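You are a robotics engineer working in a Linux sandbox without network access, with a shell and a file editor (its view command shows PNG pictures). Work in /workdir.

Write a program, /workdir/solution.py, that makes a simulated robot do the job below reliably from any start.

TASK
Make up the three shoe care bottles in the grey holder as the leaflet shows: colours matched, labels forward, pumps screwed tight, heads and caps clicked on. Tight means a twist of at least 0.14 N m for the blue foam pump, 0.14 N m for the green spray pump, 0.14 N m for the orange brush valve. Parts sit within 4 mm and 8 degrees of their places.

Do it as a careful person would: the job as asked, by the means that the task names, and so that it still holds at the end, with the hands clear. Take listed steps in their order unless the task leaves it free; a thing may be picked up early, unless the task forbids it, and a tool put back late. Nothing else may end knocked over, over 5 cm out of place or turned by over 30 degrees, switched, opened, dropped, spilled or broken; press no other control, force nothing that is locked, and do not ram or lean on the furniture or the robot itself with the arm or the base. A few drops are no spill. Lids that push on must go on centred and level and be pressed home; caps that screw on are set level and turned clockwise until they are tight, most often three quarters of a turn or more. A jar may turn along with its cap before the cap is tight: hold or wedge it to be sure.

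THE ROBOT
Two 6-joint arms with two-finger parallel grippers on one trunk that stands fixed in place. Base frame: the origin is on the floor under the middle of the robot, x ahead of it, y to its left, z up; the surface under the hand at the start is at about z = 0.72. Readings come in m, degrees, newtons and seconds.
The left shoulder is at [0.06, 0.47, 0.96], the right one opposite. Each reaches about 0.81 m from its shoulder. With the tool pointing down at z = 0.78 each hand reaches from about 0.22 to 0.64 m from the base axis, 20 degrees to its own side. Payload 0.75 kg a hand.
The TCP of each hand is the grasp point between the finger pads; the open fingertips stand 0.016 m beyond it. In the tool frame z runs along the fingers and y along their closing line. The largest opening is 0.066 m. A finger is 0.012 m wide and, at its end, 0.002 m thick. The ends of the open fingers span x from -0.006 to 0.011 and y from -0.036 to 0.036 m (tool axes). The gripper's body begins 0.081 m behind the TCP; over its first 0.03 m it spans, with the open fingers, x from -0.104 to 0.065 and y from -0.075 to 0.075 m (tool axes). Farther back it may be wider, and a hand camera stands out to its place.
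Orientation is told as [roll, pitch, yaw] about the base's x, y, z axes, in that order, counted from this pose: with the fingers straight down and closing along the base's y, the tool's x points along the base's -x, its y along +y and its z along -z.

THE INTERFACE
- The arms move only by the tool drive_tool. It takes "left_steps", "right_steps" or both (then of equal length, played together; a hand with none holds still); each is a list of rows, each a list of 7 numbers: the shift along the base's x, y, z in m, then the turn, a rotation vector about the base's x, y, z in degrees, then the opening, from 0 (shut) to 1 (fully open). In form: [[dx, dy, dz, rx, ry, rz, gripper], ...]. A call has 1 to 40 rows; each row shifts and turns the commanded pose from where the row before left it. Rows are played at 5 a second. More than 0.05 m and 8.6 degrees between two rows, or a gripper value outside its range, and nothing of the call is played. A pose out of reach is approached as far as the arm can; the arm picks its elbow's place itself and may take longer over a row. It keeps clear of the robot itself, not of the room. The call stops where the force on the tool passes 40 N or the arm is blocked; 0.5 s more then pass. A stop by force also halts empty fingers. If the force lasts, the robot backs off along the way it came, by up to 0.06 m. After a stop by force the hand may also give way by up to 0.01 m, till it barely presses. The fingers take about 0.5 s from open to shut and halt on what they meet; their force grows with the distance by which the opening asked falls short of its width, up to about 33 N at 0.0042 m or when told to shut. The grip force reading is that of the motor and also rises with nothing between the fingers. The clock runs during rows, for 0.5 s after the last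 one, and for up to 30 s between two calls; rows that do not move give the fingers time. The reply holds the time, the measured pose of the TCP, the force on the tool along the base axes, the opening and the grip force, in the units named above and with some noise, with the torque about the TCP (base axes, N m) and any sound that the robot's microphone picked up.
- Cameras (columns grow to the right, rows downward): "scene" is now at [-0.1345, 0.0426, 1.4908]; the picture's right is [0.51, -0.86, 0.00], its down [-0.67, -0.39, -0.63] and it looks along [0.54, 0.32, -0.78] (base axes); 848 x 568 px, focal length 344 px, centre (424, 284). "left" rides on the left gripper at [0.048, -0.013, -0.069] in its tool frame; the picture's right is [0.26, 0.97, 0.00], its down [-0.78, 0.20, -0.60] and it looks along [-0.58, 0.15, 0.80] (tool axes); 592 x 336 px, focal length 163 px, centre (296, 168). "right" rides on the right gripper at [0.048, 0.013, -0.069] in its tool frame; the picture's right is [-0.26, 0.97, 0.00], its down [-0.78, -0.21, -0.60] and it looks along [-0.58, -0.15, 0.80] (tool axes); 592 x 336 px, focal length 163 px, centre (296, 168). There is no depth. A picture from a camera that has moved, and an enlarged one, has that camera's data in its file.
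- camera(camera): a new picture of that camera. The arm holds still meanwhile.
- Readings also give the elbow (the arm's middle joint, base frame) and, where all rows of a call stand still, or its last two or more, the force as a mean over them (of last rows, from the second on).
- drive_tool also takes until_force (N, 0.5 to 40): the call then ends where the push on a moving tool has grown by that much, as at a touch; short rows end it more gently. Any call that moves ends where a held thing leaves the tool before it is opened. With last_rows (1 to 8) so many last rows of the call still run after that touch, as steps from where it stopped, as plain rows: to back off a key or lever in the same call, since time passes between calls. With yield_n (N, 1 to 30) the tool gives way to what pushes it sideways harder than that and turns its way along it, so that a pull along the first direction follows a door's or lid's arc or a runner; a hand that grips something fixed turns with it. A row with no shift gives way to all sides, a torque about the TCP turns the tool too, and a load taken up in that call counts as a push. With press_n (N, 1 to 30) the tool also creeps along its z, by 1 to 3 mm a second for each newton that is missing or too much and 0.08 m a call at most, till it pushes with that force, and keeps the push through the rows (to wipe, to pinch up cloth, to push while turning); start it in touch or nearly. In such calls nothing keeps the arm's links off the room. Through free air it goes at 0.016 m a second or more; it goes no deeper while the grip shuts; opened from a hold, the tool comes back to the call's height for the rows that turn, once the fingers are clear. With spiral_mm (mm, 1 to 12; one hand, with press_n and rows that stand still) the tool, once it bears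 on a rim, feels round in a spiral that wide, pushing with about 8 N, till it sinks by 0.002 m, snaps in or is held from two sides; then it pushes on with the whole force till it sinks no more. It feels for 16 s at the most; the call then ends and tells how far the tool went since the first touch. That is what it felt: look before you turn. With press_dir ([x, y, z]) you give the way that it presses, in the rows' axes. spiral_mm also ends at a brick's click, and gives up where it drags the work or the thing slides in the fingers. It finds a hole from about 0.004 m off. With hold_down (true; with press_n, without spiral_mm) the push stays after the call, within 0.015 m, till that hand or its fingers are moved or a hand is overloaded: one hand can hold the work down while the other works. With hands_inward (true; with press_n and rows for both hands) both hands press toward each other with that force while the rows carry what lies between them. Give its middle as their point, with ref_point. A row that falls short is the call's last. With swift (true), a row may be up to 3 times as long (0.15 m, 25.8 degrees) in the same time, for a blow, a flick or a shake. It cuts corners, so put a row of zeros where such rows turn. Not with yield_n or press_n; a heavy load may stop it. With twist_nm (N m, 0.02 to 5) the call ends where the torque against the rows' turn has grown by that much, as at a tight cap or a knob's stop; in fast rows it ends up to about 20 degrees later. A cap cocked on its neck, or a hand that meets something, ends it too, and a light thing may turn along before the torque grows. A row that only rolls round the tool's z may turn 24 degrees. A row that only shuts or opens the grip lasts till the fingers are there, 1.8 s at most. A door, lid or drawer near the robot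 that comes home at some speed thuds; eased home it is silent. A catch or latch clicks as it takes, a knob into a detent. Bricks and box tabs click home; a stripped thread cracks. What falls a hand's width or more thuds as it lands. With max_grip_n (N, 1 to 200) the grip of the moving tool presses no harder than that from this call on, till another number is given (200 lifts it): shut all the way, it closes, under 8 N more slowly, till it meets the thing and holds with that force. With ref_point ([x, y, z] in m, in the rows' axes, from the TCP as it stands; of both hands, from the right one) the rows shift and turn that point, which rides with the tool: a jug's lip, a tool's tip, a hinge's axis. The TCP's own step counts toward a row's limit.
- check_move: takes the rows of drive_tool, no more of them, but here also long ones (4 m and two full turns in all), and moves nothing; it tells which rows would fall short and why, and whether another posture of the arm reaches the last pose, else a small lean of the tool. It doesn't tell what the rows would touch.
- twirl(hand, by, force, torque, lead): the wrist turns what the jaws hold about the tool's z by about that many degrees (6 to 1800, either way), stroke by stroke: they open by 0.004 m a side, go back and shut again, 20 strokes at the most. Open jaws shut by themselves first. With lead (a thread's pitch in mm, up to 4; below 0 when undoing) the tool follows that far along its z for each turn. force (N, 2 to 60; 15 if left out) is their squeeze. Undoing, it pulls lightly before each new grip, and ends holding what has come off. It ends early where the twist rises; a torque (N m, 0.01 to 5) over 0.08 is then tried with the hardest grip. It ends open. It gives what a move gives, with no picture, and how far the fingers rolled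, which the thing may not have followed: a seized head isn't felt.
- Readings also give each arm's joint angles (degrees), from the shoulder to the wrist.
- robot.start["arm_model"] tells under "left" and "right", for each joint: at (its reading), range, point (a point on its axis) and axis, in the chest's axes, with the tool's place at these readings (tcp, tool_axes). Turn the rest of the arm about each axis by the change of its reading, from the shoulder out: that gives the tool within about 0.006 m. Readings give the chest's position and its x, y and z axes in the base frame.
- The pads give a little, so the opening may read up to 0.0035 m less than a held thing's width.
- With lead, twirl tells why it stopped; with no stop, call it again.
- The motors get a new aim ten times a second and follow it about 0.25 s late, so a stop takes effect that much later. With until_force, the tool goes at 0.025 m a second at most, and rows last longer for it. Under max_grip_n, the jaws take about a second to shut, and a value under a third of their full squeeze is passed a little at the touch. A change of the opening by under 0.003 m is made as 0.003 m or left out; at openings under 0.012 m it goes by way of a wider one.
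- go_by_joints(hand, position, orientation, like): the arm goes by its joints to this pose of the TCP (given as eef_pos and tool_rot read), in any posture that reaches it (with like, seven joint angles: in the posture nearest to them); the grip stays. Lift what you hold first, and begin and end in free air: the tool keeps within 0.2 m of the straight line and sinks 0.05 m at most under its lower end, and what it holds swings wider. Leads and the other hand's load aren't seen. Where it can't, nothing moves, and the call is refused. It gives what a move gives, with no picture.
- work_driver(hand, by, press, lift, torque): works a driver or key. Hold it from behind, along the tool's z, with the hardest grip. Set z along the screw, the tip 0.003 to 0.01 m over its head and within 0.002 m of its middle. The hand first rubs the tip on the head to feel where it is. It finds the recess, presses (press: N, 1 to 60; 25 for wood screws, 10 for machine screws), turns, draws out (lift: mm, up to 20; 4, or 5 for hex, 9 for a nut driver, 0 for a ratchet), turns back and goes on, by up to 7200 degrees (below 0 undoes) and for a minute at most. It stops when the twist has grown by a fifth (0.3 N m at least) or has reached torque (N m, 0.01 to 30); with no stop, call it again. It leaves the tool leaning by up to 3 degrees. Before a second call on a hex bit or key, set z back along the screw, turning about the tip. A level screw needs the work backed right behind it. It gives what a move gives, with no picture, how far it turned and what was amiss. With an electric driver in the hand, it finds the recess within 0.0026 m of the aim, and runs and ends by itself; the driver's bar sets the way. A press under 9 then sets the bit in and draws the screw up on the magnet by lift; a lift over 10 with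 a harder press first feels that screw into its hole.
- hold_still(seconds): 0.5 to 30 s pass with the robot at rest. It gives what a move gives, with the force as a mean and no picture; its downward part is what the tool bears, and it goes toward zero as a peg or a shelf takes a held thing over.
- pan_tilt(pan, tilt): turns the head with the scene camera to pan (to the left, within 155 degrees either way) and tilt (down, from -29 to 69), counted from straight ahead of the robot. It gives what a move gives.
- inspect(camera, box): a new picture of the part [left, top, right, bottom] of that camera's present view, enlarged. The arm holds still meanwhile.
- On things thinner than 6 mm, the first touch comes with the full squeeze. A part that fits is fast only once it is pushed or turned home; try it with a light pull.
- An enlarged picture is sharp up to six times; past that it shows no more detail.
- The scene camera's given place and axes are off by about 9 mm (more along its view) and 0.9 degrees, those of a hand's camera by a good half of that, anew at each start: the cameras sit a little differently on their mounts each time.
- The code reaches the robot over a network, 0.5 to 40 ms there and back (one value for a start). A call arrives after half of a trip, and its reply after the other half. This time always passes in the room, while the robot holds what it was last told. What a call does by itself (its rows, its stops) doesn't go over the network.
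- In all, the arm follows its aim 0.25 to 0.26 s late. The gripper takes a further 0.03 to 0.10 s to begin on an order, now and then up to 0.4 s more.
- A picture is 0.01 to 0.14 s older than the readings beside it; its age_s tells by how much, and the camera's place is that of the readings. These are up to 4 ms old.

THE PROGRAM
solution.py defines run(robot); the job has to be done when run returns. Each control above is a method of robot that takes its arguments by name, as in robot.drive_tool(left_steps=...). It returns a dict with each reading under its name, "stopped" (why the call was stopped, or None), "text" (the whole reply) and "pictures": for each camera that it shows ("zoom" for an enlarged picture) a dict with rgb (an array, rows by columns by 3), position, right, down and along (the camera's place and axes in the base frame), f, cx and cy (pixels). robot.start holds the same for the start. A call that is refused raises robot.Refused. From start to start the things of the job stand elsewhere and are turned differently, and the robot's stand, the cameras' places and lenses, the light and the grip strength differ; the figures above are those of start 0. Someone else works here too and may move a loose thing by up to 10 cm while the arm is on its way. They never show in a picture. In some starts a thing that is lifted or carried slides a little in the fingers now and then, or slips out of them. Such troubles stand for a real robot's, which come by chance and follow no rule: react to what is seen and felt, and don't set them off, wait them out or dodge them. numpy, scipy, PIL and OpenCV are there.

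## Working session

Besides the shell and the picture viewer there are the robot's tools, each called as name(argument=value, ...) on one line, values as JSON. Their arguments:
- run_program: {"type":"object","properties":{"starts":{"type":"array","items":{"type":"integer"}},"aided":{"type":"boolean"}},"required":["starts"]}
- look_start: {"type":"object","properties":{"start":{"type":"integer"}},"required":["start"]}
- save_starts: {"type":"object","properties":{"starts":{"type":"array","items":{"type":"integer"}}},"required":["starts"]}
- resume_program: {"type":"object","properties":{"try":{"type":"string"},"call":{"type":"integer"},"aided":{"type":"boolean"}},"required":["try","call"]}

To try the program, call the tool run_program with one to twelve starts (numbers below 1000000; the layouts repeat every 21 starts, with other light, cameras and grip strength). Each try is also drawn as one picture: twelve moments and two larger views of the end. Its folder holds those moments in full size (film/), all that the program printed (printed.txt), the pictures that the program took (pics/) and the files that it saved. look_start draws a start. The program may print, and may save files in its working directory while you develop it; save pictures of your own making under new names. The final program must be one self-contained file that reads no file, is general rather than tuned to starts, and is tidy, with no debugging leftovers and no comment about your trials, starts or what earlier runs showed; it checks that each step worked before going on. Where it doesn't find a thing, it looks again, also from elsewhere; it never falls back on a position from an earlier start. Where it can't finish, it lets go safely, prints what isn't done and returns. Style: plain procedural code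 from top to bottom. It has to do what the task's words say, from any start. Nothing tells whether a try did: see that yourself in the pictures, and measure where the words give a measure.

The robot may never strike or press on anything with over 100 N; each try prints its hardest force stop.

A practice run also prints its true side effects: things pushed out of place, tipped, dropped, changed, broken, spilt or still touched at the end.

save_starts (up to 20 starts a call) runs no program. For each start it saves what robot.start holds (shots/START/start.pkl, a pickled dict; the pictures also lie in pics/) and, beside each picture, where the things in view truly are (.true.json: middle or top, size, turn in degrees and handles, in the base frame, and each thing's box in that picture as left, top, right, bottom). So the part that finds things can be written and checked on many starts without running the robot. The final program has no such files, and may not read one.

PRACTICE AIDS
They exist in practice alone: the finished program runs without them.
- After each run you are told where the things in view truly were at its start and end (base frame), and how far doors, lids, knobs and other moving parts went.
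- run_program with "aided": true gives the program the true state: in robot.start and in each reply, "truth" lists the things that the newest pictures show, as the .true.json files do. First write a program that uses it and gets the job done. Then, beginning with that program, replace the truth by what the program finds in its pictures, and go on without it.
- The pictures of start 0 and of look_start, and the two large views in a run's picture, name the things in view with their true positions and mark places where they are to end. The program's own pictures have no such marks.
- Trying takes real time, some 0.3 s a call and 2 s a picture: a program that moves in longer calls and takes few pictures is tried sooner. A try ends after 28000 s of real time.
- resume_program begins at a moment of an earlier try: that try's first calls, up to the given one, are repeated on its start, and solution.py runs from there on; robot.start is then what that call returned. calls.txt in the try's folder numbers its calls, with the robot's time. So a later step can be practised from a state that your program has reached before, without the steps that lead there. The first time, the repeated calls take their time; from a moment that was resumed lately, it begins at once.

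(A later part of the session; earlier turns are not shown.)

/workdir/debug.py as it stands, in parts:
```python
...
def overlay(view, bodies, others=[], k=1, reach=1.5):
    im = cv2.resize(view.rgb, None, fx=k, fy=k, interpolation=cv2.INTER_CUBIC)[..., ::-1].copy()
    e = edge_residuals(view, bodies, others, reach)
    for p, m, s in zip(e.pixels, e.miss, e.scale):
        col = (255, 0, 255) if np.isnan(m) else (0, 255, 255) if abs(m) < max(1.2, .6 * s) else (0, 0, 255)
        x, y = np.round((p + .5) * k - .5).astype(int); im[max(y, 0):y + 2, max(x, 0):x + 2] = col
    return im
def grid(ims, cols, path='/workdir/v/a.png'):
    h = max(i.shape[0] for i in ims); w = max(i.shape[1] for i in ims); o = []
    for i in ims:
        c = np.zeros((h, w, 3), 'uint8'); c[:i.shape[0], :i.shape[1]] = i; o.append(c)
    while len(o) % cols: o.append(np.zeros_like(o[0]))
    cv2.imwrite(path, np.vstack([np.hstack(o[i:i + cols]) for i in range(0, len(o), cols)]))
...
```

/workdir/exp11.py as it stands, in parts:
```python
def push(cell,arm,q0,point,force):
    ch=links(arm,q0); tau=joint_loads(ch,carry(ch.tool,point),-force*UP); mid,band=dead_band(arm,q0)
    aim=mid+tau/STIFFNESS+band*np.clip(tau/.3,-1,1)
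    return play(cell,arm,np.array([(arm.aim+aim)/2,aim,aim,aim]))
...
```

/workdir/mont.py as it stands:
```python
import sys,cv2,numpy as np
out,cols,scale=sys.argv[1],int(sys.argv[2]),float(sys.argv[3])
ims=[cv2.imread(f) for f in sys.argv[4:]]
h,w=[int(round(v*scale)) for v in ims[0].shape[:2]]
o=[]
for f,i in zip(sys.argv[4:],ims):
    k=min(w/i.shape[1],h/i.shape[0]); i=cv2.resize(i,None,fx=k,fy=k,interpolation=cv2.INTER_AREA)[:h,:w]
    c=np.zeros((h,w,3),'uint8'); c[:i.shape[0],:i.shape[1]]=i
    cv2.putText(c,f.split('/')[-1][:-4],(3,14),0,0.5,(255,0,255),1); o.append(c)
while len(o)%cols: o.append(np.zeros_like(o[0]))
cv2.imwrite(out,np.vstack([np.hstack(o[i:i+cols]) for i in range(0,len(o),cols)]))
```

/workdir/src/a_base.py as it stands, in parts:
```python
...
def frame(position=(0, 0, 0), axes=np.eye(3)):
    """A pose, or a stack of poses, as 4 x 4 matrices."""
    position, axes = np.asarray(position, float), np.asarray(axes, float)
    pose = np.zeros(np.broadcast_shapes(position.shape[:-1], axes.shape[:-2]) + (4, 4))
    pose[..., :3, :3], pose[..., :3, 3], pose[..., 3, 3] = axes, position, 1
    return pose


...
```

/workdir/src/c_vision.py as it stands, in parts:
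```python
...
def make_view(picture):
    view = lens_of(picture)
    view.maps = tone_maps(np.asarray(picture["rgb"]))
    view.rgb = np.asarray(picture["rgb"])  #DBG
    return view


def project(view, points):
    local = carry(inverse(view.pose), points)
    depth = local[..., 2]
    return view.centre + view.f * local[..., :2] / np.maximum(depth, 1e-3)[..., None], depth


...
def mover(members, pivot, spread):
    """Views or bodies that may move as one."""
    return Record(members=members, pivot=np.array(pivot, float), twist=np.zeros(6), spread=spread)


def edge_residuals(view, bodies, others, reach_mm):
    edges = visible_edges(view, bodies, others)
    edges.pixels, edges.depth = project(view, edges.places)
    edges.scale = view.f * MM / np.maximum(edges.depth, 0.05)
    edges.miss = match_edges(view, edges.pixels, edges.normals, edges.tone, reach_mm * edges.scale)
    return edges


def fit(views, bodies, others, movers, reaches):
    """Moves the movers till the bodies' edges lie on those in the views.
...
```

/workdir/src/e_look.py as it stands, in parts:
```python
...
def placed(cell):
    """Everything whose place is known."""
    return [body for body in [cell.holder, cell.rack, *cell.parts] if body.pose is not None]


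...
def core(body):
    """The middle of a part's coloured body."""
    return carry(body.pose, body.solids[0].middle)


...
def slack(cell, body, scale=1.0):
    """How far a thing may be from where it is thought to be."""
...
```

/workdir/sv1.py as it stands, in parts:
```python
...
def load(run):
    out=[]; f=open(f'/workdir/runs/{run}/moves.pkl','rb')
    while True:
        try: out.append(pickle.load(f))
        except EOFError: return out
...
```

```bash
cd /workdir; grep -E "^PUSH|^TRUTH|PLAN|^down|^line|^seat|CHECKP|in hand|at grip" runs/022_start19/log.txt | cut -c1-250; grep -E "^  #" runs/022_start19/log.txt | grep -vE "\] +$" | cut -c1-400
```

```text
PLAN blue head 2.5 arm 1 lean 70 w 0.021 True
at grip [0.6 1.2 2 0.3 -0.8 0.6]
in hand [-5.8 -1.5 8.5 0.5 9.4 4.8]
TRUTH lifted bH[-1.5 -0.3 -6.6] true[-90 -43 40] yaw165.0 tilt9 mine tilt99.7
TRUTH hover bH[1 -1.1 -0.4] true[-10 71 152] yaw-76.0 tilt101 mine tilt6.5
CHECKPOINT 747 hover
line up [-0.95 2.16 14.38] 10.32 calls 757
line up [-0.47 0.01 12.86] 9.83 calls 767
line up [-0.09 0.13 13.9] 11.13 calls 777
line up [1.17 -1.18 13.46] 10.29 calls 787
TRUTH lined bH[1.1 0.7 0.8] true[0 72 145] yaw-72.0 tilt100 mine tilt10.3
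CHECKPOINT 788 lined
down 0.009 [1.95 -2.82 12.46] 0.39 F [-0.8 -3.3 2.9]
TRUTH down bH[1.4 0.5 -0] true[1 72 145] yaw-66.0 tilt92 mine tilt0.4 bP[-0.4 0.4 -0.6] true[1 75 83] yaw-165.0 tilt0 mine tilt0.1
down 0.005 [2.43 -0.88 12.85] 0.8 F [-1.5 -1.2 3.9]
TRUTH down bH[0.8 1.4 0.4] true[2 73 145] yaw-67.0 tilt93 mine tilt0.9 bP[-0.4 -0.6 -0.6] true[1 76 83] yaw-164.0 tilt1 mine tilt0.1
down 0.001 [2.94 0.76 12.97] 1.4 F [-1.2 -1.1 4]
TRUTH down bH[1.3 1 0.5] true[2 75 145] yaw-68.0 tilt94 mine tilt1.5 bP[-0.4 -1.6 -0.6] true[1 77 83] yaw-164.0 tilt2 mine tilt0.1
PUSH 2 [2.1 -4.66 12.51] 0.43 F [-2.3 -2.6 9.1] None
TRUTH push bH[1.2 0 0.3] true[2 72 145] yaw-67.0 tilt92 mine tilt0.4 bP[0.1 1.6 -0.3] true[1 75 83] yaw-164.0 tilt0 mine tilt0.1
PUSH 4 [1.9 -5.22 12.42] 1.58 F [-0.8 -1.1 10.1] None
TRUTH push bH[1.2 0.3 0.2] true[2 71 145] yaw-67.0 tilt91 mine tilt1.5 bP[0.1 1.6 -0.3] true[1 75 83] yaw-164.0 tilt0 mine tilt0.1
PUSH 6 [1.98 -5.33 12.46] 2.71 F [-0.8 -2.4 11.7] None
TRUTH push bH[1.4 0.1 1.3] true[2 71 144] yaw-69.0 tilt92 mine tilt2.6 bP[0.1 1.6 -0.3] true[1 75 83] yaw-164.0 tilt0 mine tilt0.1
PUSH 8 [1.54 -11.02 -1.44] 3.97 F [-0.1 -2.5 9.1] None
TRUTH push bH[2.2 -0.5 -3.6] true[1 66 135] yaw-71.0 tilt105 mine tilt3.9 bP[0.1 -1.4 -0.3] true[1 78 83] yaw-164.0 tilt2 mine tilt0.1
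PUSH 10 [2.22 -9.47 -1.6] 4.88 F [-5.4 -9.3 20.7] None
TRUTH push bH[1.9 -0.3 -3.8] true[2 67 135] yaw-75.0 tilt106 mine tilt4.8 bP[0.1 -1.4 -0.3] true[1 78 83] yaw-164.0 tilt3 mine tilt0.1
PUSH 13 [1.35 -10.77 -2.31] 6.78 F [-2.3 -7.3 22.8] None
TRUTH push bH[2.3 0.3 -4.5] true[1 65 135] yaw-79.0 tilt105 mine tilt6.7 bP[0.1 -1.4 -0.3] true[1 78 83] yaw-164.0 tilt3 mine tilt0.1
PUSH 16 [0.6 -12.46 -3.14] 9.25 F [-3.8 -8.7 29.9] None
TRUTH push bH[1.7 0.2 -4.4] true[1 63 134] yaw-83.0 tilt103 mine tilt9.2 bP[0.1 -0.4 -0.3] true[1 77 83] yaw-164.0 tilt2 mine tilt0.1
PUSH 20 [-0.39 -14.27 -3.25] 12.5 F [-1.8 -2 4.3] stopped in row 4 (right hand): the force on the tool passed its limit at 40 N (the readings are from after the stop); the commanded pose is now the measured one
TRUTH push bH[1.1 0.1 -4.6] true[1 61 134] yaw-89.0 tilt100 mine tilt12.4 bP[0.1 0.6 -0.3] true[1 76 83] yaw-164.0 tilt1 mine tilt0.1
TRUTH placed bH[30.3 23.6 84.2] true[-30 37 49] yaw30.0 tilt180 mine tilt18.4
seat [0.63 -12.05 0.98] 18.27516881314273
CHECKPOINT 821 placed
PLAN green head 1.3 arm 0 lean 30 w 0.021 True
at grip [0 -0.1 -0.3 0 0.1 0.3]
in hand [0 0.1 -0 0.2 0.6 0.3]
TRUTH lifted gH[1.7 -1.3 -0.2] true[57 171 51] yaw91.0 tilt1 mine tilt0.2
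TRUTH hover gH[0.6 0.3 -0] true[-1 -1 168] yaw104.0 tilt1 mine tilt0.4
CHECKPOINT 837 hover
line up [0.16 -0.3 12.99] 0.97 calls 847
TRUTH lined gH[0.6 -0.3 0.4] true[0 0 145] yaw105.0 tilt0 mine tilt0.8
CHECKPOINT 848 lined
down 0.009 [-0.8 -0.59 9.95] 0.14 F [0.5 -0.2 0.2]
TRUTH down gH[0.5 0.5 -0.6] true[-1 -1 143] yaw104.0 tilt1 mine tilt0.2 gP[0.4 1 -0.7] true[0 -1 83] yaw-173.0 tilt0 mine tilt0.1
down 0.005 [-0.36 -0.69 7.75] 0.21 F [1.4 -0.6 1.1]
TRUTH down gH[-0.1 0.4 0.2] true[0 -1 140] yaw104.0 tilt1 mine tilt0.3 gP[0.4 1 -0.7] true[0 -1 83] yaw-173.0 tilt0 mine tilt0.1
down 0.001 [0.68 -0.09 6.26] 0.34 F [-1.7 2 4.3]
TRUTH down gH[-0.1 1 -0.3] true[1 -1 139] yaw104.0 tilt1 mine tilt0.5 gP[0.4 1 -0.7] true[0 -1 83] yaw-173.0 tilt1 mine tilt0.1
PUSH 2 [-0.88 1.25 6] 0.26 F [-0.4 1.5 5.2] None
TRUTH push gH[-0.2 1 -0.5] true[0 0 139] yaw104.0 tilt1 mine tilt0.2 gP[0.7 -0.2 -0.6] true[0 0 83] yaw-173.0 tilt0 mine tilt0.1
PUSH 4 [-1.21 1.46 5.69] 0.36 F [0.1 0.7 7] None
TRUTH push gH[0.5 1.2 0.2] true[-1 0 138] yaw104.0 tilt1 mine tilt0.3 gP[1.7 -0.2 -0.6] true[-1 0 83] yaw-173.0 tilt0 mine tilt0.1
PUSH 6 [-1.87 1.26 5.28] 0.51 F [1.7 -1.9 8.5] None
TRUTH push gH[-0.2 1 -0.2] true[-1 0 138] yaw104.0 tilt1 mine tilt0.4 gP[1.7 -0.2 -0.6] true[-1 0 83] yaw-173.0 tilt0 mine tilt0.1
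PUSH 8 [-2.62 2.58 0.41] 1.11 F [2 -1.4 8.5] None
TRUTH push gH[0.2 1.3 -0.1] true[-2 1 133] yaw105.0 tilt1 mine tilt1.0 gP[1.7 -1.2 -0.6] true[-1 1 83] yaw-173.0 tilt1 mine tilt0.1
PUSH 10 [-2.38 2.09 -0.16] 0.87 F [1.8 -2 11.6] None
TRUTH push gH[0.4 0.8 0.3] true[-2 1 132] yaw104.0 tilt0 mine tilt0.8 gP[1.7 -0.2 -0.6] true[-1 0 83] yaw-173.0 tilt1 mine tilt0.1
PUSH 13 [-2.31 2.47 -0.26] 0.92 F [3.1 -2.9 16.1] None
TRUTH push gH[0.5 1.2 0.2] true[-2 1 132] yaw105.0 tilt0 mine tilt0.8 gP[1.7 -1.2 -0.6] true[-1 1 83] yaw-173.0 tilt1 mine tilt0.1
PUSH 16 [-2.33 2.51 -0.35] 0.96 F [5.5 -6.2 17.9] None
TRUTH push gH[0.5 1.3 0.1] true[-2 1 132] yaw105.0 tilt0 mine tilt0.9 gP[1.7 -1.2 -0.6] true[-1 1 83] yaw-173.0 tilt1 mine tilt0.1
PUSH 20 [-3.2 4.3 -1.21] 1.59 F [3.6 -2.1 20.8] None
TRUTH push gH[-0.3 2 -0.7] true[-2 2 132] yaw103.0 tilt2 mine tilt1.5 gP[2.7 -1.2 -0.6] true[-2 1 83] yaw-173.0 tilt1 mine tilt0.1
TRUTH placed gH[-0.3 0.6 -0.1] true[0 0 132] yaw103.0 tilt0 mine tilt0.9
seat [0.02 -0.09 -0.72] 0.9336902826862298
CHECKPOINT 881 placed
  #737 1039.1 r  4 [391.9 -46.3 742.6] w20.8 g 27.6 F [0.8 0.6 5.2] T [0.06 -0.02 -0.03] {'max_grip_n': 200} 
  #811 1126.1 r  4 [476.2 49.7 857.1] w19.5 g 27.7 F [-1.8 -2 4.3] T [0.05 -0.01 0.01]  stopped in row 4 (right hand): the force on the tool passed its limit at 40 N (the readings are from after the stop); the commanded pose is now the measured one stops so far: 1, the hardest at 40 N stopped in row 4 (right hand): the force on the tool passed its limit at 40 N (the readings are from after the sto
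  #815 1128.2 r  4 [475.5 50.1 857.5] w19.5 g 28.3 F [-0.8 -0.3 1.3] T [-0.02 -0.01 -0.01]   stops so far: 1, the hardest at 40 N
  #816 1129.5 r  4 [476.7 49.3 858.6] w28.6 g 0.6 F [1.3 1.2 1.5] T [-0.07 -0.01 -0.08]   stops so far: 1, the hardest at 40 N
  #817 1132.2 r 11 [420.1 42.7 885.7] w28.6 g 0.0 F [-1.1 -1.1 0.4] T [0.02 0 0]   stops so far: 1, the hardest at 40 N
  #821 1139.8 l 31 [304 516 1033.2] w65.5 g 0.2 F [1.1 0.3 0.6] T [0.03 0.03 -0.02]   stops so far: 1, the hardest at 40 N
  #822 1148.6 r 39 [295.8 -487 1033.3] w28.6 g 0.1 F [-0.4 0.1 -0.6] T [0 -0.04 0.01]   stops so far: 1, the hardest at 40 N
  #823 1155.4 l 31 [526.8 191.6 795.2] w42.6 g 0.1 F [0.2 0.5 -1.3] T [-0.02 -0.01 0.02]   stops so far: 1, the hardest at 40 N
  #825 1158.0 l  9 [537.1 173.8 758.7] w42.6 g 0.0 F [-1.8 0.6 -1.4] T [-0.04 -0.03 0.02]   stops so far: 1, the hardest at 40 N
  #827 1160.2 l  7 [544.4 163.9 740.7] w42.6 g 0.1 F [0.6 -0.6 -1.3] T [-0.02 -0.05 0.03]   stops so far: 1, the hardest at 40 N
  #828 1161.8 l  4 [544.4 162.9 741.3] w19.5 g 27.6 F [1.7 0.2 -0.6] T [0.04 0.05 0.03] {'max_grip_n': 200}  stops so far: 1, the hardest at 40 N
  #829 1164.1 l  9 [545 162.8 782.7] w19.5 g 28.7 F [1.3 0.1 -0.9] T [0.02 -0.04 0.02]   stops so far: 1, the hardest at 40 N
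  #832 1170.0 l 25 [486 -9.1 900.1] w19.5 g 27.8 F [0.7 -0.6 0.9] T [-0.04 -0.04 0.01]   stops so far: 1, the hardest at 40 N
  #833 1175.6 r 23 [400.3 -141.4 877.5] w65.9 g 0.0 F [0.7 0.4 -1.1] T [-0.01 0 -0.01]   stops so far: 1, the hardest at 40 N
  #838 1178.0 l  4 [486 -6.1 875.1] w19.5 g 28.3 F [-0.6 0.4 -0.7] T [0 0.04 0.01]   stops so far: 1, the hardest at 40 N
  #839 1179.3 l  4 [485.4 -6.5 876.5] w19.5 g 27.8 F [-1.2 1.2 -0.4] T [0.01 -0.01 0.02]   stops so far: 1, the hardest at 40 N
  #840 1180.6 l  4 [485.4 -7.2 876.4] w19.5 g 28.0 F [-0.2 -0.4 -0.6] T [-0.03 -0.03 -0.02]   stops so far: 1, the hardest at 40 N
  #841 1182.0 l  4 [485.8 -7.8 878.2] w19.5 g 27.8 F [-1.2 1.3 0.1] T [0.03 0.01 0]   stops so far: 1, the hardest at 40 N
  #842 1183.4 l  4 [486.5 -8.5 876.1] w19.5 g 27.9 F [0.9 -1.2 -0.6] T [0.03 -0.02 0.01]   stops so far: 1, the hardest at 40 N
  #843 1184.7 l  4 [486.3 -9 876.4] w19.5 g 28.2 F [-0.1 -0.9 0.2] T [0.03 0.03 0]   stops so far: 1, the hardest at 40 N
  #844 1186.1 l  4 [487.2 -9.5 877.9] w19.5 g 28.8 F [1.6 -1.3 -0.5] T [0.05 0.04 -0.02]   stops so far: 1, the hardest at 40 N
  #845 1187.4 l  4 [486 -8.3 876.4] w19.5 g 27.5 F [2.1 -2.7 0.3] T [0.04 0.07 -0.02]   stops so far: 1, the hardest at 40 N
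  #849 1189.7 l  6 [485.1 -9.1 873.4] w19.5 g 27.9 F [0.5 -0.2 0.2] T [-0.01 0.01 -0.02]   stops so far: 1, the hardest at 40 N
  #851 1191.4 l  6 [485.4 -9.2 871.2] w19.5 g 27.9 F [1.4 -0.6 1.1] T [0.01 0.02 0.01]   stops so far: 1, the hardest at 40 N
  #853 1193.4 l  7 [486.5 -8.6 869.7] w19.5 g 28.1 F [-1.7 2 4.3] T [-0.02 0.01 -0.01]   stops so far: 1, the hardest at 40 N
  #857 1195.3 l  4 [485.7 -7.9 869.4] w19.5 g 28.1 F [-0.4 1.5 5.2] T [-0.09 -0.04 -0.03]   stops so far: 1, the hardest at 40 N
  #859 1196.6 l  4 [485.4 -7.7 869.1] w19.5 g 28.0 F [0.1 0.7 7] T [-0.03 -0.06 -0.02]   stops so far: 1, the hardest at 40 N
  #861 1198.0 l  4 [484.8 -7.9 868.7] w19.5 g 28.8 F [1.7 -1.9 8.5] T [-0.04 0.02 0.04]   stops so far: 1, the hardest at 40 N
  #863 1199.4 l  4 [484.2 -6.7 863.8] w19.5 g 27.6 F [2 -1.4 8.5] T [-0.08 -0.1 0]   heard: snap stops so far: 1, the hardest at 40 N
  #865 1200.8 l  4 [484.4 -7.1 863.2] w19.5 g 28.0 F [1.8 -2 11.6] T [-0.1 -0.11 0]   stops so far: 1, the hardest at 40 N
  #867 1202.1 l  4 [484.5 -6.7 863.1] w19.5 g 28.2 F [3.1 -2.9 16.1] T [-0.06 -0.12 -0.04]   stops so far: 1, the hardest at 40 N
  #869 1203.5 l  4 [484.5 -6.6 863] w19.5 g 28.3 F [5.5 -6.2 17.9] T [0.04 -0.07 -0.03]   stops so far: 1, the hardest at 40 N
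  #871 1204.9 l  4 [483.8 -4.9 862.2] w19.5 g 28.2 F [3.6 -2.1 20.8] T [-0.14 -0.14 -0.03]   stops so far: 1, the hardest at 40 N
  #875 1206.7 l  4 [483.6 -6.1 862.2] w19.5 g 27.6 F [-0.2 0.7 -0.4] T [-0.06 0.02 0.01]   stops so far: 1, the hardest at 40 N
  #876 1208.3 l  4 [483.8 -6.4 864.3] w28.6 g 0.0 F [-2.1 2.3 0.2] T [-0.04 0 0.01]   stops so far: 1, the hardest at 40 N
  #877 1211.0 l 11 [461 16.5 922] w28.6 g 0.1 F [2 -1.6 -0.7] T [0.07 0.02 -0.02]   stops so far: 1, the hardest at 40 N
  #881 1217.1 r 23 [295.7 -485.7 1032.9] w65.9 g 0.1 F [0.2 0.4 0] T [-0.03 0.04 0.01]   stops so far: 1, the hardest at 40 N
```

View /workdir/runs/022_start19/film.png

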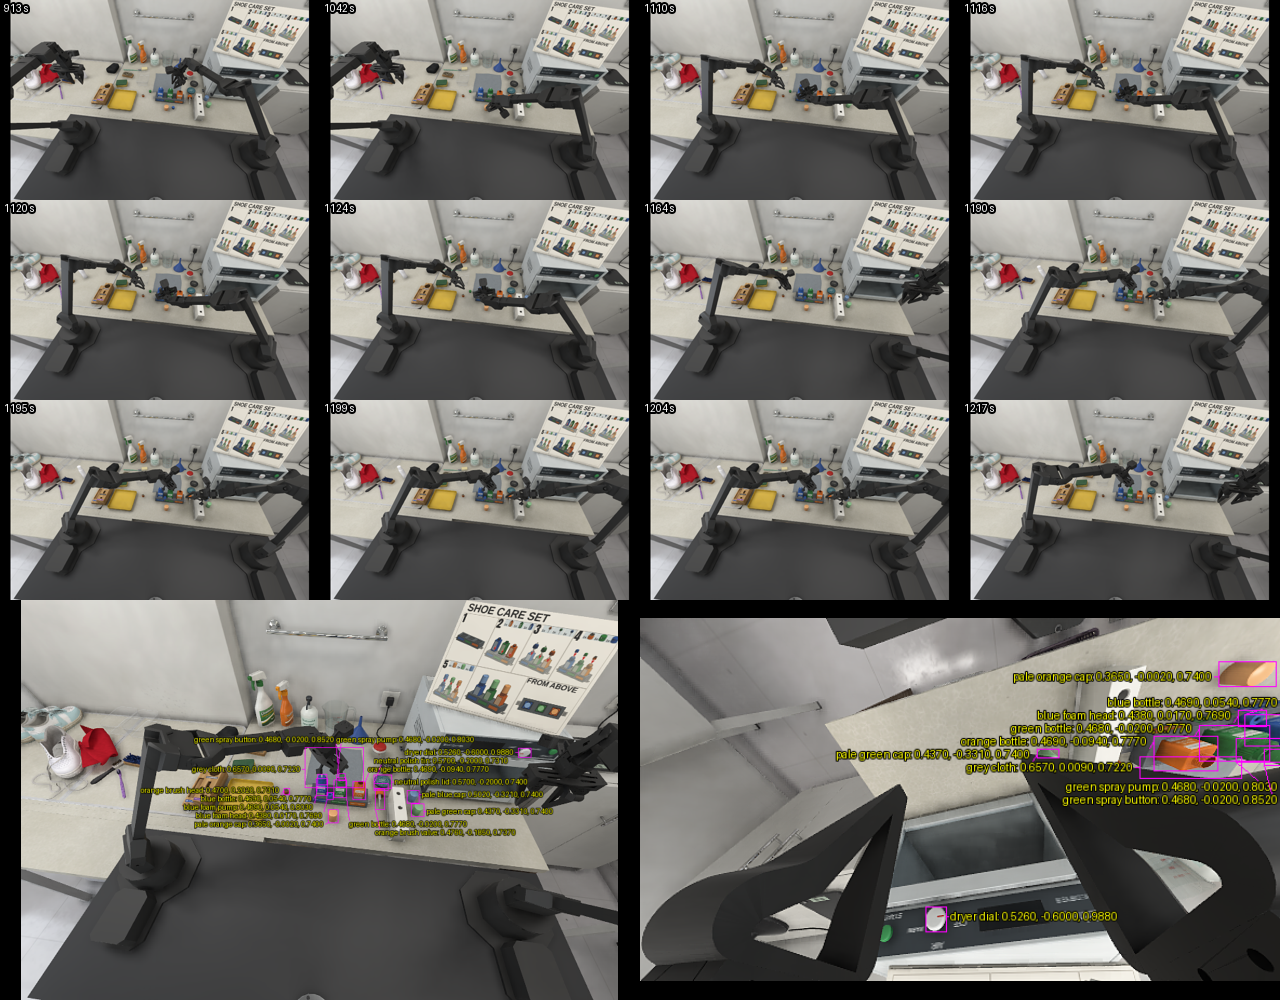

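```bash
cd /workdir
grep -n "guess blue head\|TRUTH survey" runs/015_start19/log.txt | cut -c1-300; python3 - <<'E'
import pickle,numpy as np
L=pickle.load(open('/workdir/layouts.pkl','rb'))
for k,(H,ps) in (L.items() if isinstance(L,dict) else enumerate(L)):
    print(k,H.round(3),[ (n,round(float(np.degrees(np.arccos(np.clip(p[2,2],-1,1)))))) for n,p in ps.items() if ('pump' in n and abs(p[2,2])>.05) or ('pump' not in n and p[2,2]<.999)])
E
```

```text
23:  guess blue head view 1 [398 -45 729] [-0 0 1] own 0.53 all 57/103
24:  guess blue head view 4 [398 -45 729] [-0 0 1] own 0.71 all 59/103
42:  guess blue head view 1 [398 -45 729] [-0 -0 1] own 0.59 all 59/109
43:  guess blue head view 4 [398 -45 729] [-0 0 1] own 0.71 all 59/109
49:  guess blue head view 0 [400 -45 729] [0 -0 1] own 0.65 all 32/50
50:  guess blue head view 1 [400 -45 729] [0 -0 1] own 0.63 all 32/50
57:  guess blue head view 0 [399 -45 729] [0 -0 1] own 0.79 all 16/19
58:  guess blue head view 0 [399 -46 730] [0.81 0.59 -0] own 0.80 all 16/20
59:  guess blue head view 0 [398 -45 730] [-0.6 0.8 0] own 0.83 all 17/23
63:  guess blue head view 0 [399 -44 729] [-0 -0 1] own 0.69 all 18/26
64:  guess blue head view 0 [399 -45 731] [0.83 0.56 0] own 0.76 all 19/25
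65:  guess blue head view 0 [400 -45 730] [-0.57 0.82 0] own 0.69 all 18/26
69:  guess blue head view 0 [400 -45 729] [-0 -0 1] own 0.63 all 12/19
70:  guess blue head view 0 [399 -45 730] [0.73 0.68 -0] own 0.79 all 16/19
71:  guess blue head view 0 [396 -44 730] [-0.23 0.97 0] own 0.70 all 14/20
75:  guess blue head view 0 [399 -44 730] [0.83 0.56 -0] own 0.67 all 15/21
76:  guess blue head view 0 [398 -45 730] [-0.26 0.97 0] own 0.62 all 11/21
77:  guess blue head view 0 [400 -45 729] [-0 -0 1] own 0.65 all 13/20
81:  guess blue head view 0 [397 -40 729] [-0 -0 1] own 0.67 all 16/24
82:  guess blue head view 0 [398 -43 730] [0.97 0.24 -0] own 0.80 all 20/25
83:  guess blue head view 0 [398 -43 730] [0.84 0.55 0] own 0.76 all 20/25
90:  guess blue head view 0 [401 -44 729] [-0 0 1] own 0.81 all 15/21
91:  guess blue head view 0 [399 -44 730] [-0.69 0.73 0] own 0.83 all 19/23
92:  guess blue head view 0 [399 -44 730] [0.86 0.51 0] own 0.74 all 17/23
96:  guess blue head view 0 [399 -45 729] [0 -0 1] own 0.85 all 17/20
97:  guess blue head view 0 [399 -45 730] [-0.87 0.49 0] own 0.86 all 19/22
98:  guess blue head view 0 [399 -45 730] [0.73 0.69 -0] own 0.86 all 17/22
0 [0.468 0.28  0.72 ] [('blue pump', 87)]
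1 [ 0.468 -0.02   0.72 ] []
2 [0.468 0.13  0.72 ] [('blue pump', 120), ('orange pump', 86)]
3 [ 0.518 -0.02   0.72 ] []
4 [0.518 0.03  0.72 ] [('green pump', 86)]
5 [0.518 0.08  0.72 ] [('orange pump', 87)]
6 [0.518 0.03  0.72 ] []
7 [0.468 0.08  0.72 ] []
8 [0.468 0.13  0.72 ] []
9 [ 0.468 -0.02   0.72 ] [('blue pump', 87), ('orange pump', 87)]
10 [0.568 0.03  0.72 ] []
11 [0.516 0.029 0.72 ] [('green pump', 87), ('orange pump', 104)]
12 [0.518 0.03  0.72 ] [('blue pump', 78)]
13 [ 0.468 -0.02   0.72 ] [('blue pump', 86)]
14 [0.568 0.03  0.72 ] [('green pump', 96), ('orange pump', 86)]
15 [0.468 0.08  0.72 ] [('blue pump', 52)]
16 [0.468 0.08  0.72 ] [('blue pump', 100)]
17 [0.468 0.28  0.72 ] [('blue pump', 87)]
18 [0.468 0.08  0.72 ] [('orange pump', 86)]
19 [ 0.518 -0.02   0.72 ] []
```

```bash
cd /workdir; ls runs/022_start19/pics | head -40; python3 - <<'E'
import json,glob
f=sorted(glob.glob('/workdir/shots/19/*.true.json'))+sorted(glob.glob('/workdir/shots/19/pics/*.true.json'))
print(f)
for t in json.load(open(f[-1])):
    if isinstance(t,dict) and any(k in t.get('name','') for k in ('head','button','cap','pump','valve')): print(t)
E
```

```text
779_scene.json
779_scene.png
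783_right.json
783_right.png
785_right.json
785_right.png
797_right.json
797_right.png
798_scene.json
798_scene.png
802_left.json
802_left.png
803_zoom.json
803_zoom.png
804_zoom.json
804_zoom.png
805_scene.json
805_scene.png
814_zoom.json
814_zoom.png
815_zoom.json
815_zoom.png
824_zoom.json
824_zoom.png
825_zoom.json
825_zoom.png
834_zoom.json
834_zoom.png
835_zoom.json
835_zoom.png
844_zoom.json
844_zoom.png
845_zoom.json
845_zoom.png
846_scene.json
846_scene.png
848_scene.json
848_scene.png
850_scene.json
850_scene.png
['/workdir/shots/19/pics/000_left.true.json', '/workdir/shots/19/pics/000_right.true.json', '/workdir/shots/19/pics/000_scene.true.json']
```

```bash
cd /workdir; cd runs/022_start19/pics; ls *zoom.png | tr '\n' ' '; python3 /workdir/mont.py /workdir/v/a.png 3 0.8 783_right.png 785_right.png 797_right.png 803_zoom.png 804_zoom.png 844_zoom.png $(ls *zoom.png | tail -3); python3 - <<'E'
import json
d=json.load(open('/workdir/shots/19/pics/000_scene.true.json'))
d=d if isinstance(d,list) else list(d.values())[-1]
for t in d:
    if any(k in str(t) for k in ('head','button',' cap')): print(t)
E
```

```text
803_zoom.png 804_zoom.png 814_zoom.png 815_zoom.png 824_zoom.png 825_zoom.png 834_zoom.png 835_zoom.png 844_zoom.png 845_zoom.png 853_zoom.png 854_zoom.png 871_zoom.png 872_zoom.png 876_zoom.png 877_zoom.png 893_zoom.png 894_zoom.png 904_zoom.png 905_zoom.png 913_zoom.png 914_zoom.png 931_zoom.png 932_zoom.png 936_zoom.png 937_zoom.png {'name': 'blue foam head', 'centre': [0.38, -0.056, 0.729], 'size': [0.021, 0.021, 0.018], 'yaw': 166.0, 'tilt': 0, 'foot_top_z': [0.72, 0.738], 'box': [339, 311, 348, 320]}
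{'name': 'pale blue cap', 'centre': [0.502, -0.321, 0.74], 'size': [0.035, 0.034, 0.04], 'yaw': -134.0, 'tilt': 0, 'foot_top_z': [0.72, 0.76], 'box': [410, 245, 421, 262]}
{'name': 'green spray button', 'centre': [0.524, 0.152, 0.729], 'size': [0.021, 0.021, 0.018], 'yaw': 91.0, 'tilt': 0, 'foot_top_z': [0.72, 0.738], 'box': [252, 297, 262, 306]}
{'name': 'pale green cap', 'centre': [0.437, -0.331, 0.74], 'size': [0.035, 0.034, 0.04], 'yaw': 78.0, 'tilt': 0, 'foot_top_z': [0.72, 0.76], 'box': [422, 258, 434, 275]}
{'name': 'orange brush head', 'centre': [0.47, 0.202, 0.731], 'size': [0.021, 0.021, 0.022], 'yaw': -49.0, 'tilt': 0, 'foot_top_z': [0.72, 0.742], 'box': [234, 319, 245, 328]}
{'name': 'pale orange cap', 'centre': [0.365, -0.002, 0.74], 'size': [0.035, 0.034, 0.04], 'yaw': 174.0, 'tilt': 0, 'foot_top_z': [0.72, 0.76], 'box': [317, 315, 333, 334]}
```

View /workdir/v/a.png

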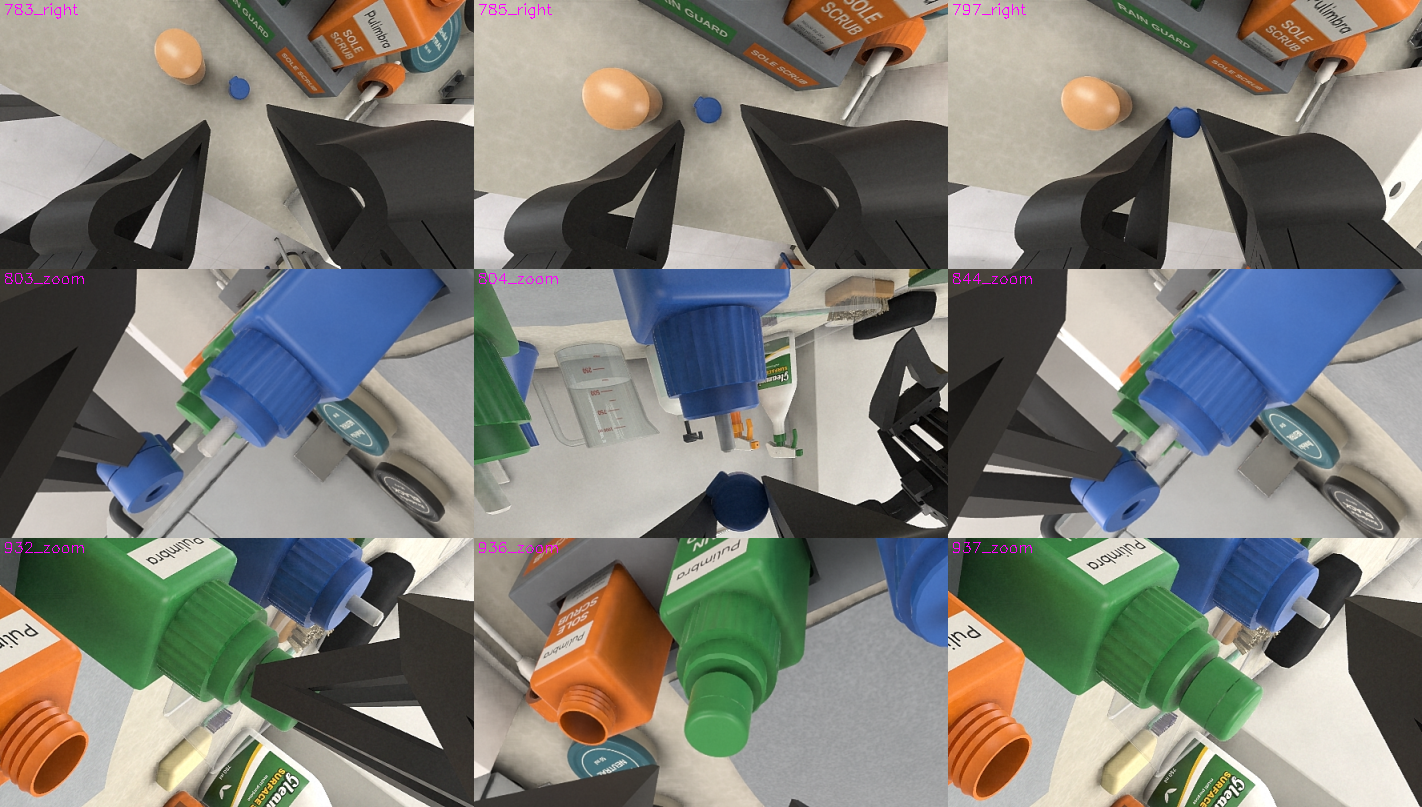

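```bash
cd /workdir; ls runs/015_start19/pics | head -30 | tr '\n' ' '; sed -n 1,48p runs/015_start19/log.txt | grep -v "^  #\|err" | cut -c1-220; python3 - <<'E'
import cv2
im=cv2.imread('/workdir/runs/015_start19/fit001.jpg'); print(im.shape)
h,w=im.shape[:2]; cv2.imwrite('/workdir/v/a.png',im[:, w//3:2*w//3])
E
```

```text
000_left.json 000_left.png 000_right.json 000_right.png 000_scene.json 000_scene.png 005_scene.json 005_scene.png 006_zoom.json 006_zoom.png 007_zoom.json 007_zoom.png 008_zoom.json 008_zoom.png 009_zoom.json 009_zoom.png 010_zoom.json 010_zoom.png 011_zoom.json 011_zoom.png 014_right.json 014_right.png 016_right.json 016_right.png 021_left.json 021_left.png 023_left.json 023_left.png 028_right.json 028_right.png   guess blue bottle view 0 [356 169 763] [-0 -0 1] own 0.91 all 286/319
  guess green bottle view 0 [363 90 764] [0 -0 1] own 0.78 all 459/459
  guess orange bottle view 1 [338 -70 764] [0 0 1] own 0.90 all 188/202
  guess blue cap view 2 [519 -312 740] [-0 -0 1] own 1.00 all 105/105
  guess green cap view 2 [453 -322 740] [0 0 1] own 1.00 all 140/140
  guess orange cap view 1 [384 9 740] [0 0 1] own 1.00 all 108/108
  guess blue pump view 2 [401 -369 743] [0.61 -0.74 -0.3] own 0.69 all 174/223
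  guess blue pump view 2 [404 -370 738] [0.57 -0.82 -0] own 0.94 all 246/266
  guess blue pump view 2 [407 -373 734] [0.57 -0.82 -0.02] own 0.98 all 253/263
  guess blue pump view 2 [405 -371 736] [0.57 -0.82 -0.03] own 0.96 all 248/261
  guess green pump view 1 [423 -135 737] [0.25 -0.97 -0.01] own 0.76 all 464/529
  guess green pump view 1 [420 -134 742] [-0.08 -0.88 0.46] own 0.75 all 399/550
  guess green pump view 1 [423 -135 738] [0.24 -0.97 0] own 0.90 all 460/525
  guess green pump view 1 [425 -136 734] [0.25 -0.97 -0] own 0.89 all 459/525
  guess orange pump view 1 [498 -171 758] [-0.94 0.11 0.33] own 0.52 all 181/441
  guess orange pump view 1 [514 -176 738] [1 -0.03 -0] own 0.96 all 622/650
  guess orange pump view 1 [512 -176 740] [1 -0.04 -0.04] own 0.98 all 633/647
  guess orange pump view 1 [506 -174 748] [0.97 -0.08 -0.21] own 0.76 all 526/596
  guess blue head view 1 [398 -45 729] [-0 0 1] own 0.53 all 57/103
  guess blue head view 4 [398 -45 729] [-0 0 1] own 0.71 all 59/103
  guess green head view 0 [544 162 729] [-0 0 1] own 1.00 all 142/180
  guess orange head view 0 [490 213 726] [-0 0 1] own 1.00 all 96/96
FIT 1 s[-0.2 0.3 -0 -0 -0 -0] Ho:1082/1134 R:335/335 bB:286/319 gB:459/459 oB:188/202 bP:249/266 gP:461/525 oP:619/650 gH:139/180 oH:96/96 bC:105/105 gC:140/140 oC:108/108
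FIT 2 r[18 8.9 2.2 0.7 0.7 -0.5]  Ho:149/164 R:91/91 bB:64/87 gB:80/98 oB:87/97 bP:72/74 gP:73/74 oP:48/52 bC:22/22 gC:41/41 oC:42/42 bB[-0 -0.5 -0 0 -0 -1.3] gB[-0 0.8 0 0 0 0.1]
FIT 3 r[0.1 -0 -0.9 -0 -0 -0.1]  Ho:341/356 R:57/57 bB:23/23 gB:46/65 oB:56/56 gP:105/115 oP:110/118 gH:13/14 oH:5/5 oC:55/55
FIT 4 l[17.2 5.6 2.6 -1.8 -0.5 3.6]  Ho:135/145 R:56/56 bB:91/96 gB:78/95 oB:104/106 bP:16/17 gP:66/71 oP:8/8 gH:13/17 oH:8/8 oC:43/43 bB[-0.2 0.8 -0 0 -0 0.2] gB[0.2 -1 -0 0 0 0.2]
FIT 5 l[-3.9 -0.9 -1.4 -0.4 0.6 -0.2]  Ho:334/357 R:24/24 gB:41/46 oB:102/102 gP:49/50 oP:45/50 gH:21/34 oH:17/17 oC:59/59
  guess blue head view 1 [398 -45 729] [-0 -0 1] own 0.59 all 59/109
  guess blue head view 4 [398 -45 729] [-0 0 1] own 0.71 all 59/109
FIT 6 r[2.8 2.7 2.3 -0.2 0.7 0.1]  Ho:535/560 R:117/117 bB:201/204 gB:189/193 oB:176/182 gP:157/181 oP:225/232 gH:19/19 oH:62/62 bC:104/104 gC:37/37 oC:69/69 bB[-1 -0.3 -0 0 0 1.6] oB[-0.8 0.6 0 -0 0 -0.4] oP[0.8 -0.2 -0
(1136, 2544, 3)
```

View /workdir/v/a.png

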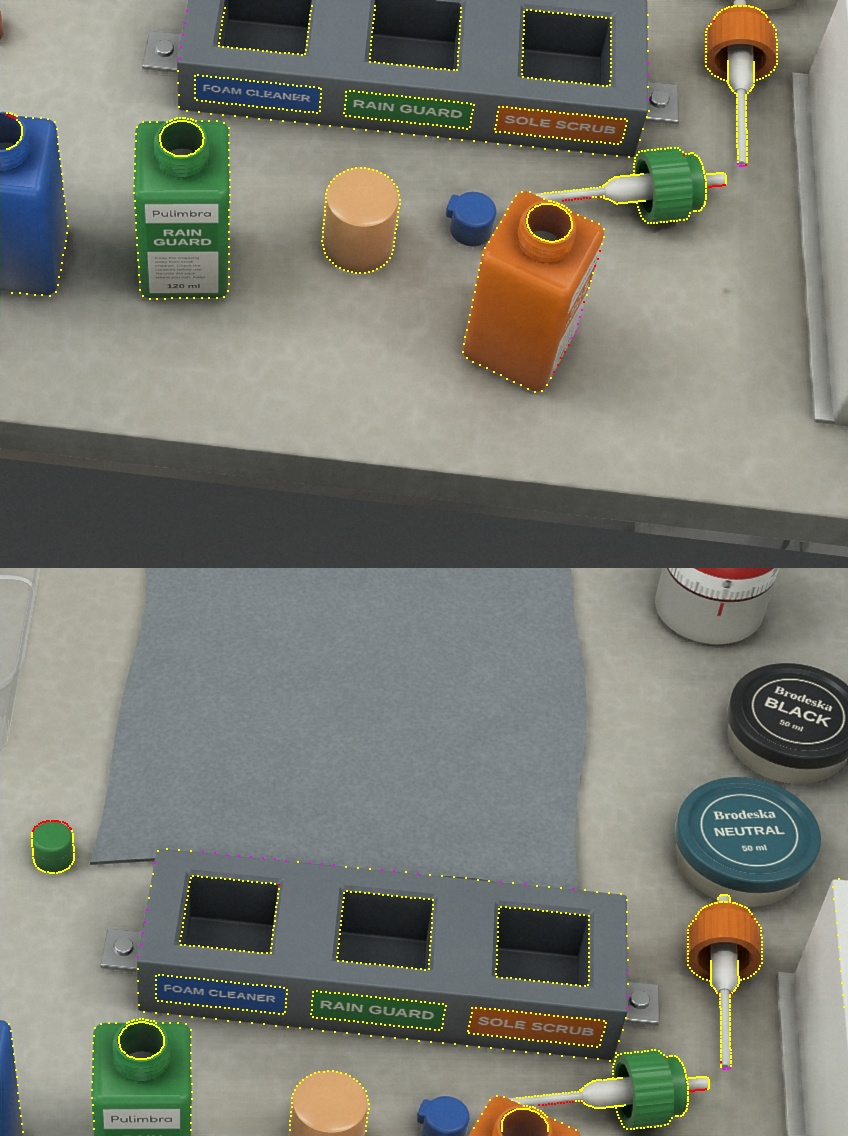

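```bash
cd /workdir; cat dev.py; cat runs/015_start19/pics/007_zoom.json; cat > t16.py <<'E'
from dev import *
import json
def load(run,name):
    j=json.load(open(f'/workdir/runs/{run}/pics/{name}.json')); j['rgb']=cv2.imread(f'/workdir/runs/{run}/pics/{name}.png')[...,::-1]; return j
cell=pickle.load(open('runs/015_start19/cp55.pkl','rb'))
ims=[]
for name,k,xy in (('007_zoom',6,(.398,-.045)),('010_zoom',6,(.398,-.045)),('006_zoom',7,None),('010_zoom',7,None),('006_zoom',8,None)):
    v=make_view(load('015_start19',name)); v.pose=cell.lens.pose; p=cell.parts[k]
    if xy: p.pose=frame((*xy,.72))
    r=fit([v],[p],placed(cell),[mover([p],core(p),slack(cell,p,4))],(4,2.5,1.5,1)); e=edge_residuals(v,[p],placed(cell),1.5); print(p.name,r.share,(e.miss/e.scale).round(1))
    c=project(v,core(p))[0].astype(int); im=overlay(v,[p],placed(cell),k=5); ims.append(im[max(c[1]*5-200,0):c[1]*5+200,max(c[0]*5-200,0):c[0]*5+200])
grid(ims,3)
E
python3 t16.py
```

```text
import glob,pickle,sys,time,json,os
exec(''.join(open(f).read() for f in sorted(glob.glob('/workdir/src/*.py')))+'\n'+open('/workdir/debug.py').read())
def truth_things(truth):
    out={}
    for t in truth:
        n=t['name']; c=[k for k in COLOURS if k in n]
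        if not c: continue
        kind='bottle' if 'bottle' in n else 'cap' if 'cap' in n else 'head' if ('head' in n or 'button' in n) else 'pump' if ('pump' in n or 'valve' in n) else None
        if kind is None or 'size' not in t: continue
        if kind=='bottle' and t['size'][2]>0.11: continue
        b=thing(kind,c[0]); b.truth=t
        b.pose=frame(np.array(t['centre'])-UP*t['size'][2]/2,about(2,(t['yaw']+90)*DEG))
        out[b.name]=b
    return out
{"position": [-0.1245, 0.0088, 1.4894], "right": [0.105, -0.9945, 0.0], "down": [-0.7836, -0.0827, -0.6157], "along": [0.6123, 0.0646, -0.788], "f": 1900.5, "cx": 252.1, "cy": 92.1, "age_s": 0.041}blue head [0.56] [0.1 0.2 0.3 0.2 -0 -0.2 0.1 -0 -0.2 -0.4 -0.6 -0.5 -0.5 -0.3 -0 0.1 0.1 0.1 -0.1 -0.1 -0.2 -0.2 -0.3 -0.3 -0.4 -0.4 -0.4 -0.4 -0.5 -0.6 -0.7 -0.6 -0.6 -0.8 -1 -1 -0.8
 -1 nan nan -1.3 nan nan nan nan nan nan nan -0.4 -0.8 -1 -1 -0.9 -1 -0.8 -0.8 -0.9 -0.8 -0.7 -0.7 -0.6 -0.5 -0.4 -0.5 -0.4 -0.4 -0.3 -0.2 -0.1 0]
blue head [0.68] [0 -0.1 -0.1 -0.2 -0.4 -0.5 -0.9 -0.9 -0.6 -0.5 nan -1.2 -0.9 nan nan nan nan nan nan 1 -0 -0.1 -0.1 -0.1 -0.1 -0.1 -0.1 -0 0.1 0.1 0.1 0.1 0.1 0.1 0 0.1 -0 -0 -0.1 -0
 -0]
green head [1] [-0.3 -0.1 -0.2 -0 0 -0.1 0.1 0.1 0.1 -0 -0 -0 0 0 0.1 -0 0.1 0.1 -0 0 -0.1 -0.2 -0.2 -0.2 -0.2 -0.2 -0.1 -0.1 -0.2 -0 -0.1 -0.1 -0 -0.3 -0.4 -0.3 -0.3 -0.3 -0.2 -0.3]
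green head [0.77] [-0.4 -0.3 -0.3 -0.2 -0.1 -0 -0 -0.2 -0.1 -0.2 -0.1 -0.1 -0.2 -0 -0.1 -0.2 -0.1 -0.1 -0.1 -0.3 -0.3 -0.1 -0.2 -0.3 -0.4 -0.3 -0.4 -0.4 -0.3 -0.3 -0.2 -0.1 -0.2 -0.1 -0.2
 -0.4 -0.5 -0.6 -0.6 -0.8 -0.7 -0.7 -0.7 -0.7 -0.7 -0.7 -0.7 -0.6 -0.6 -0.6 -0.7 -0.7 -0.7 -0.7 -0.7 -0.6 -0.7 -0.7 -0.5 -0.4 -0.3 -0.1 -0.2 -0.2 -0.3 -0.3 -0.2 -0.3
 -0.4 -0.4]
orange head [1] [-0 -0 -0 0 0 0.1 0 0.1 0.2 0 0.1 0 -0 -0 -0 -0 0 -0.1 -0 0.1 0 -0 -0 0 -0.2 -0.2 -0.1 -0.2 -0.2 -0.2 -0.2 -0.1 -0 0 -0 0 0.1 0 -0.1 -0.1 -0.2 -0.2 -0.2 -0.3 -0.2 -0.2
 -0.1 -0.2]
```

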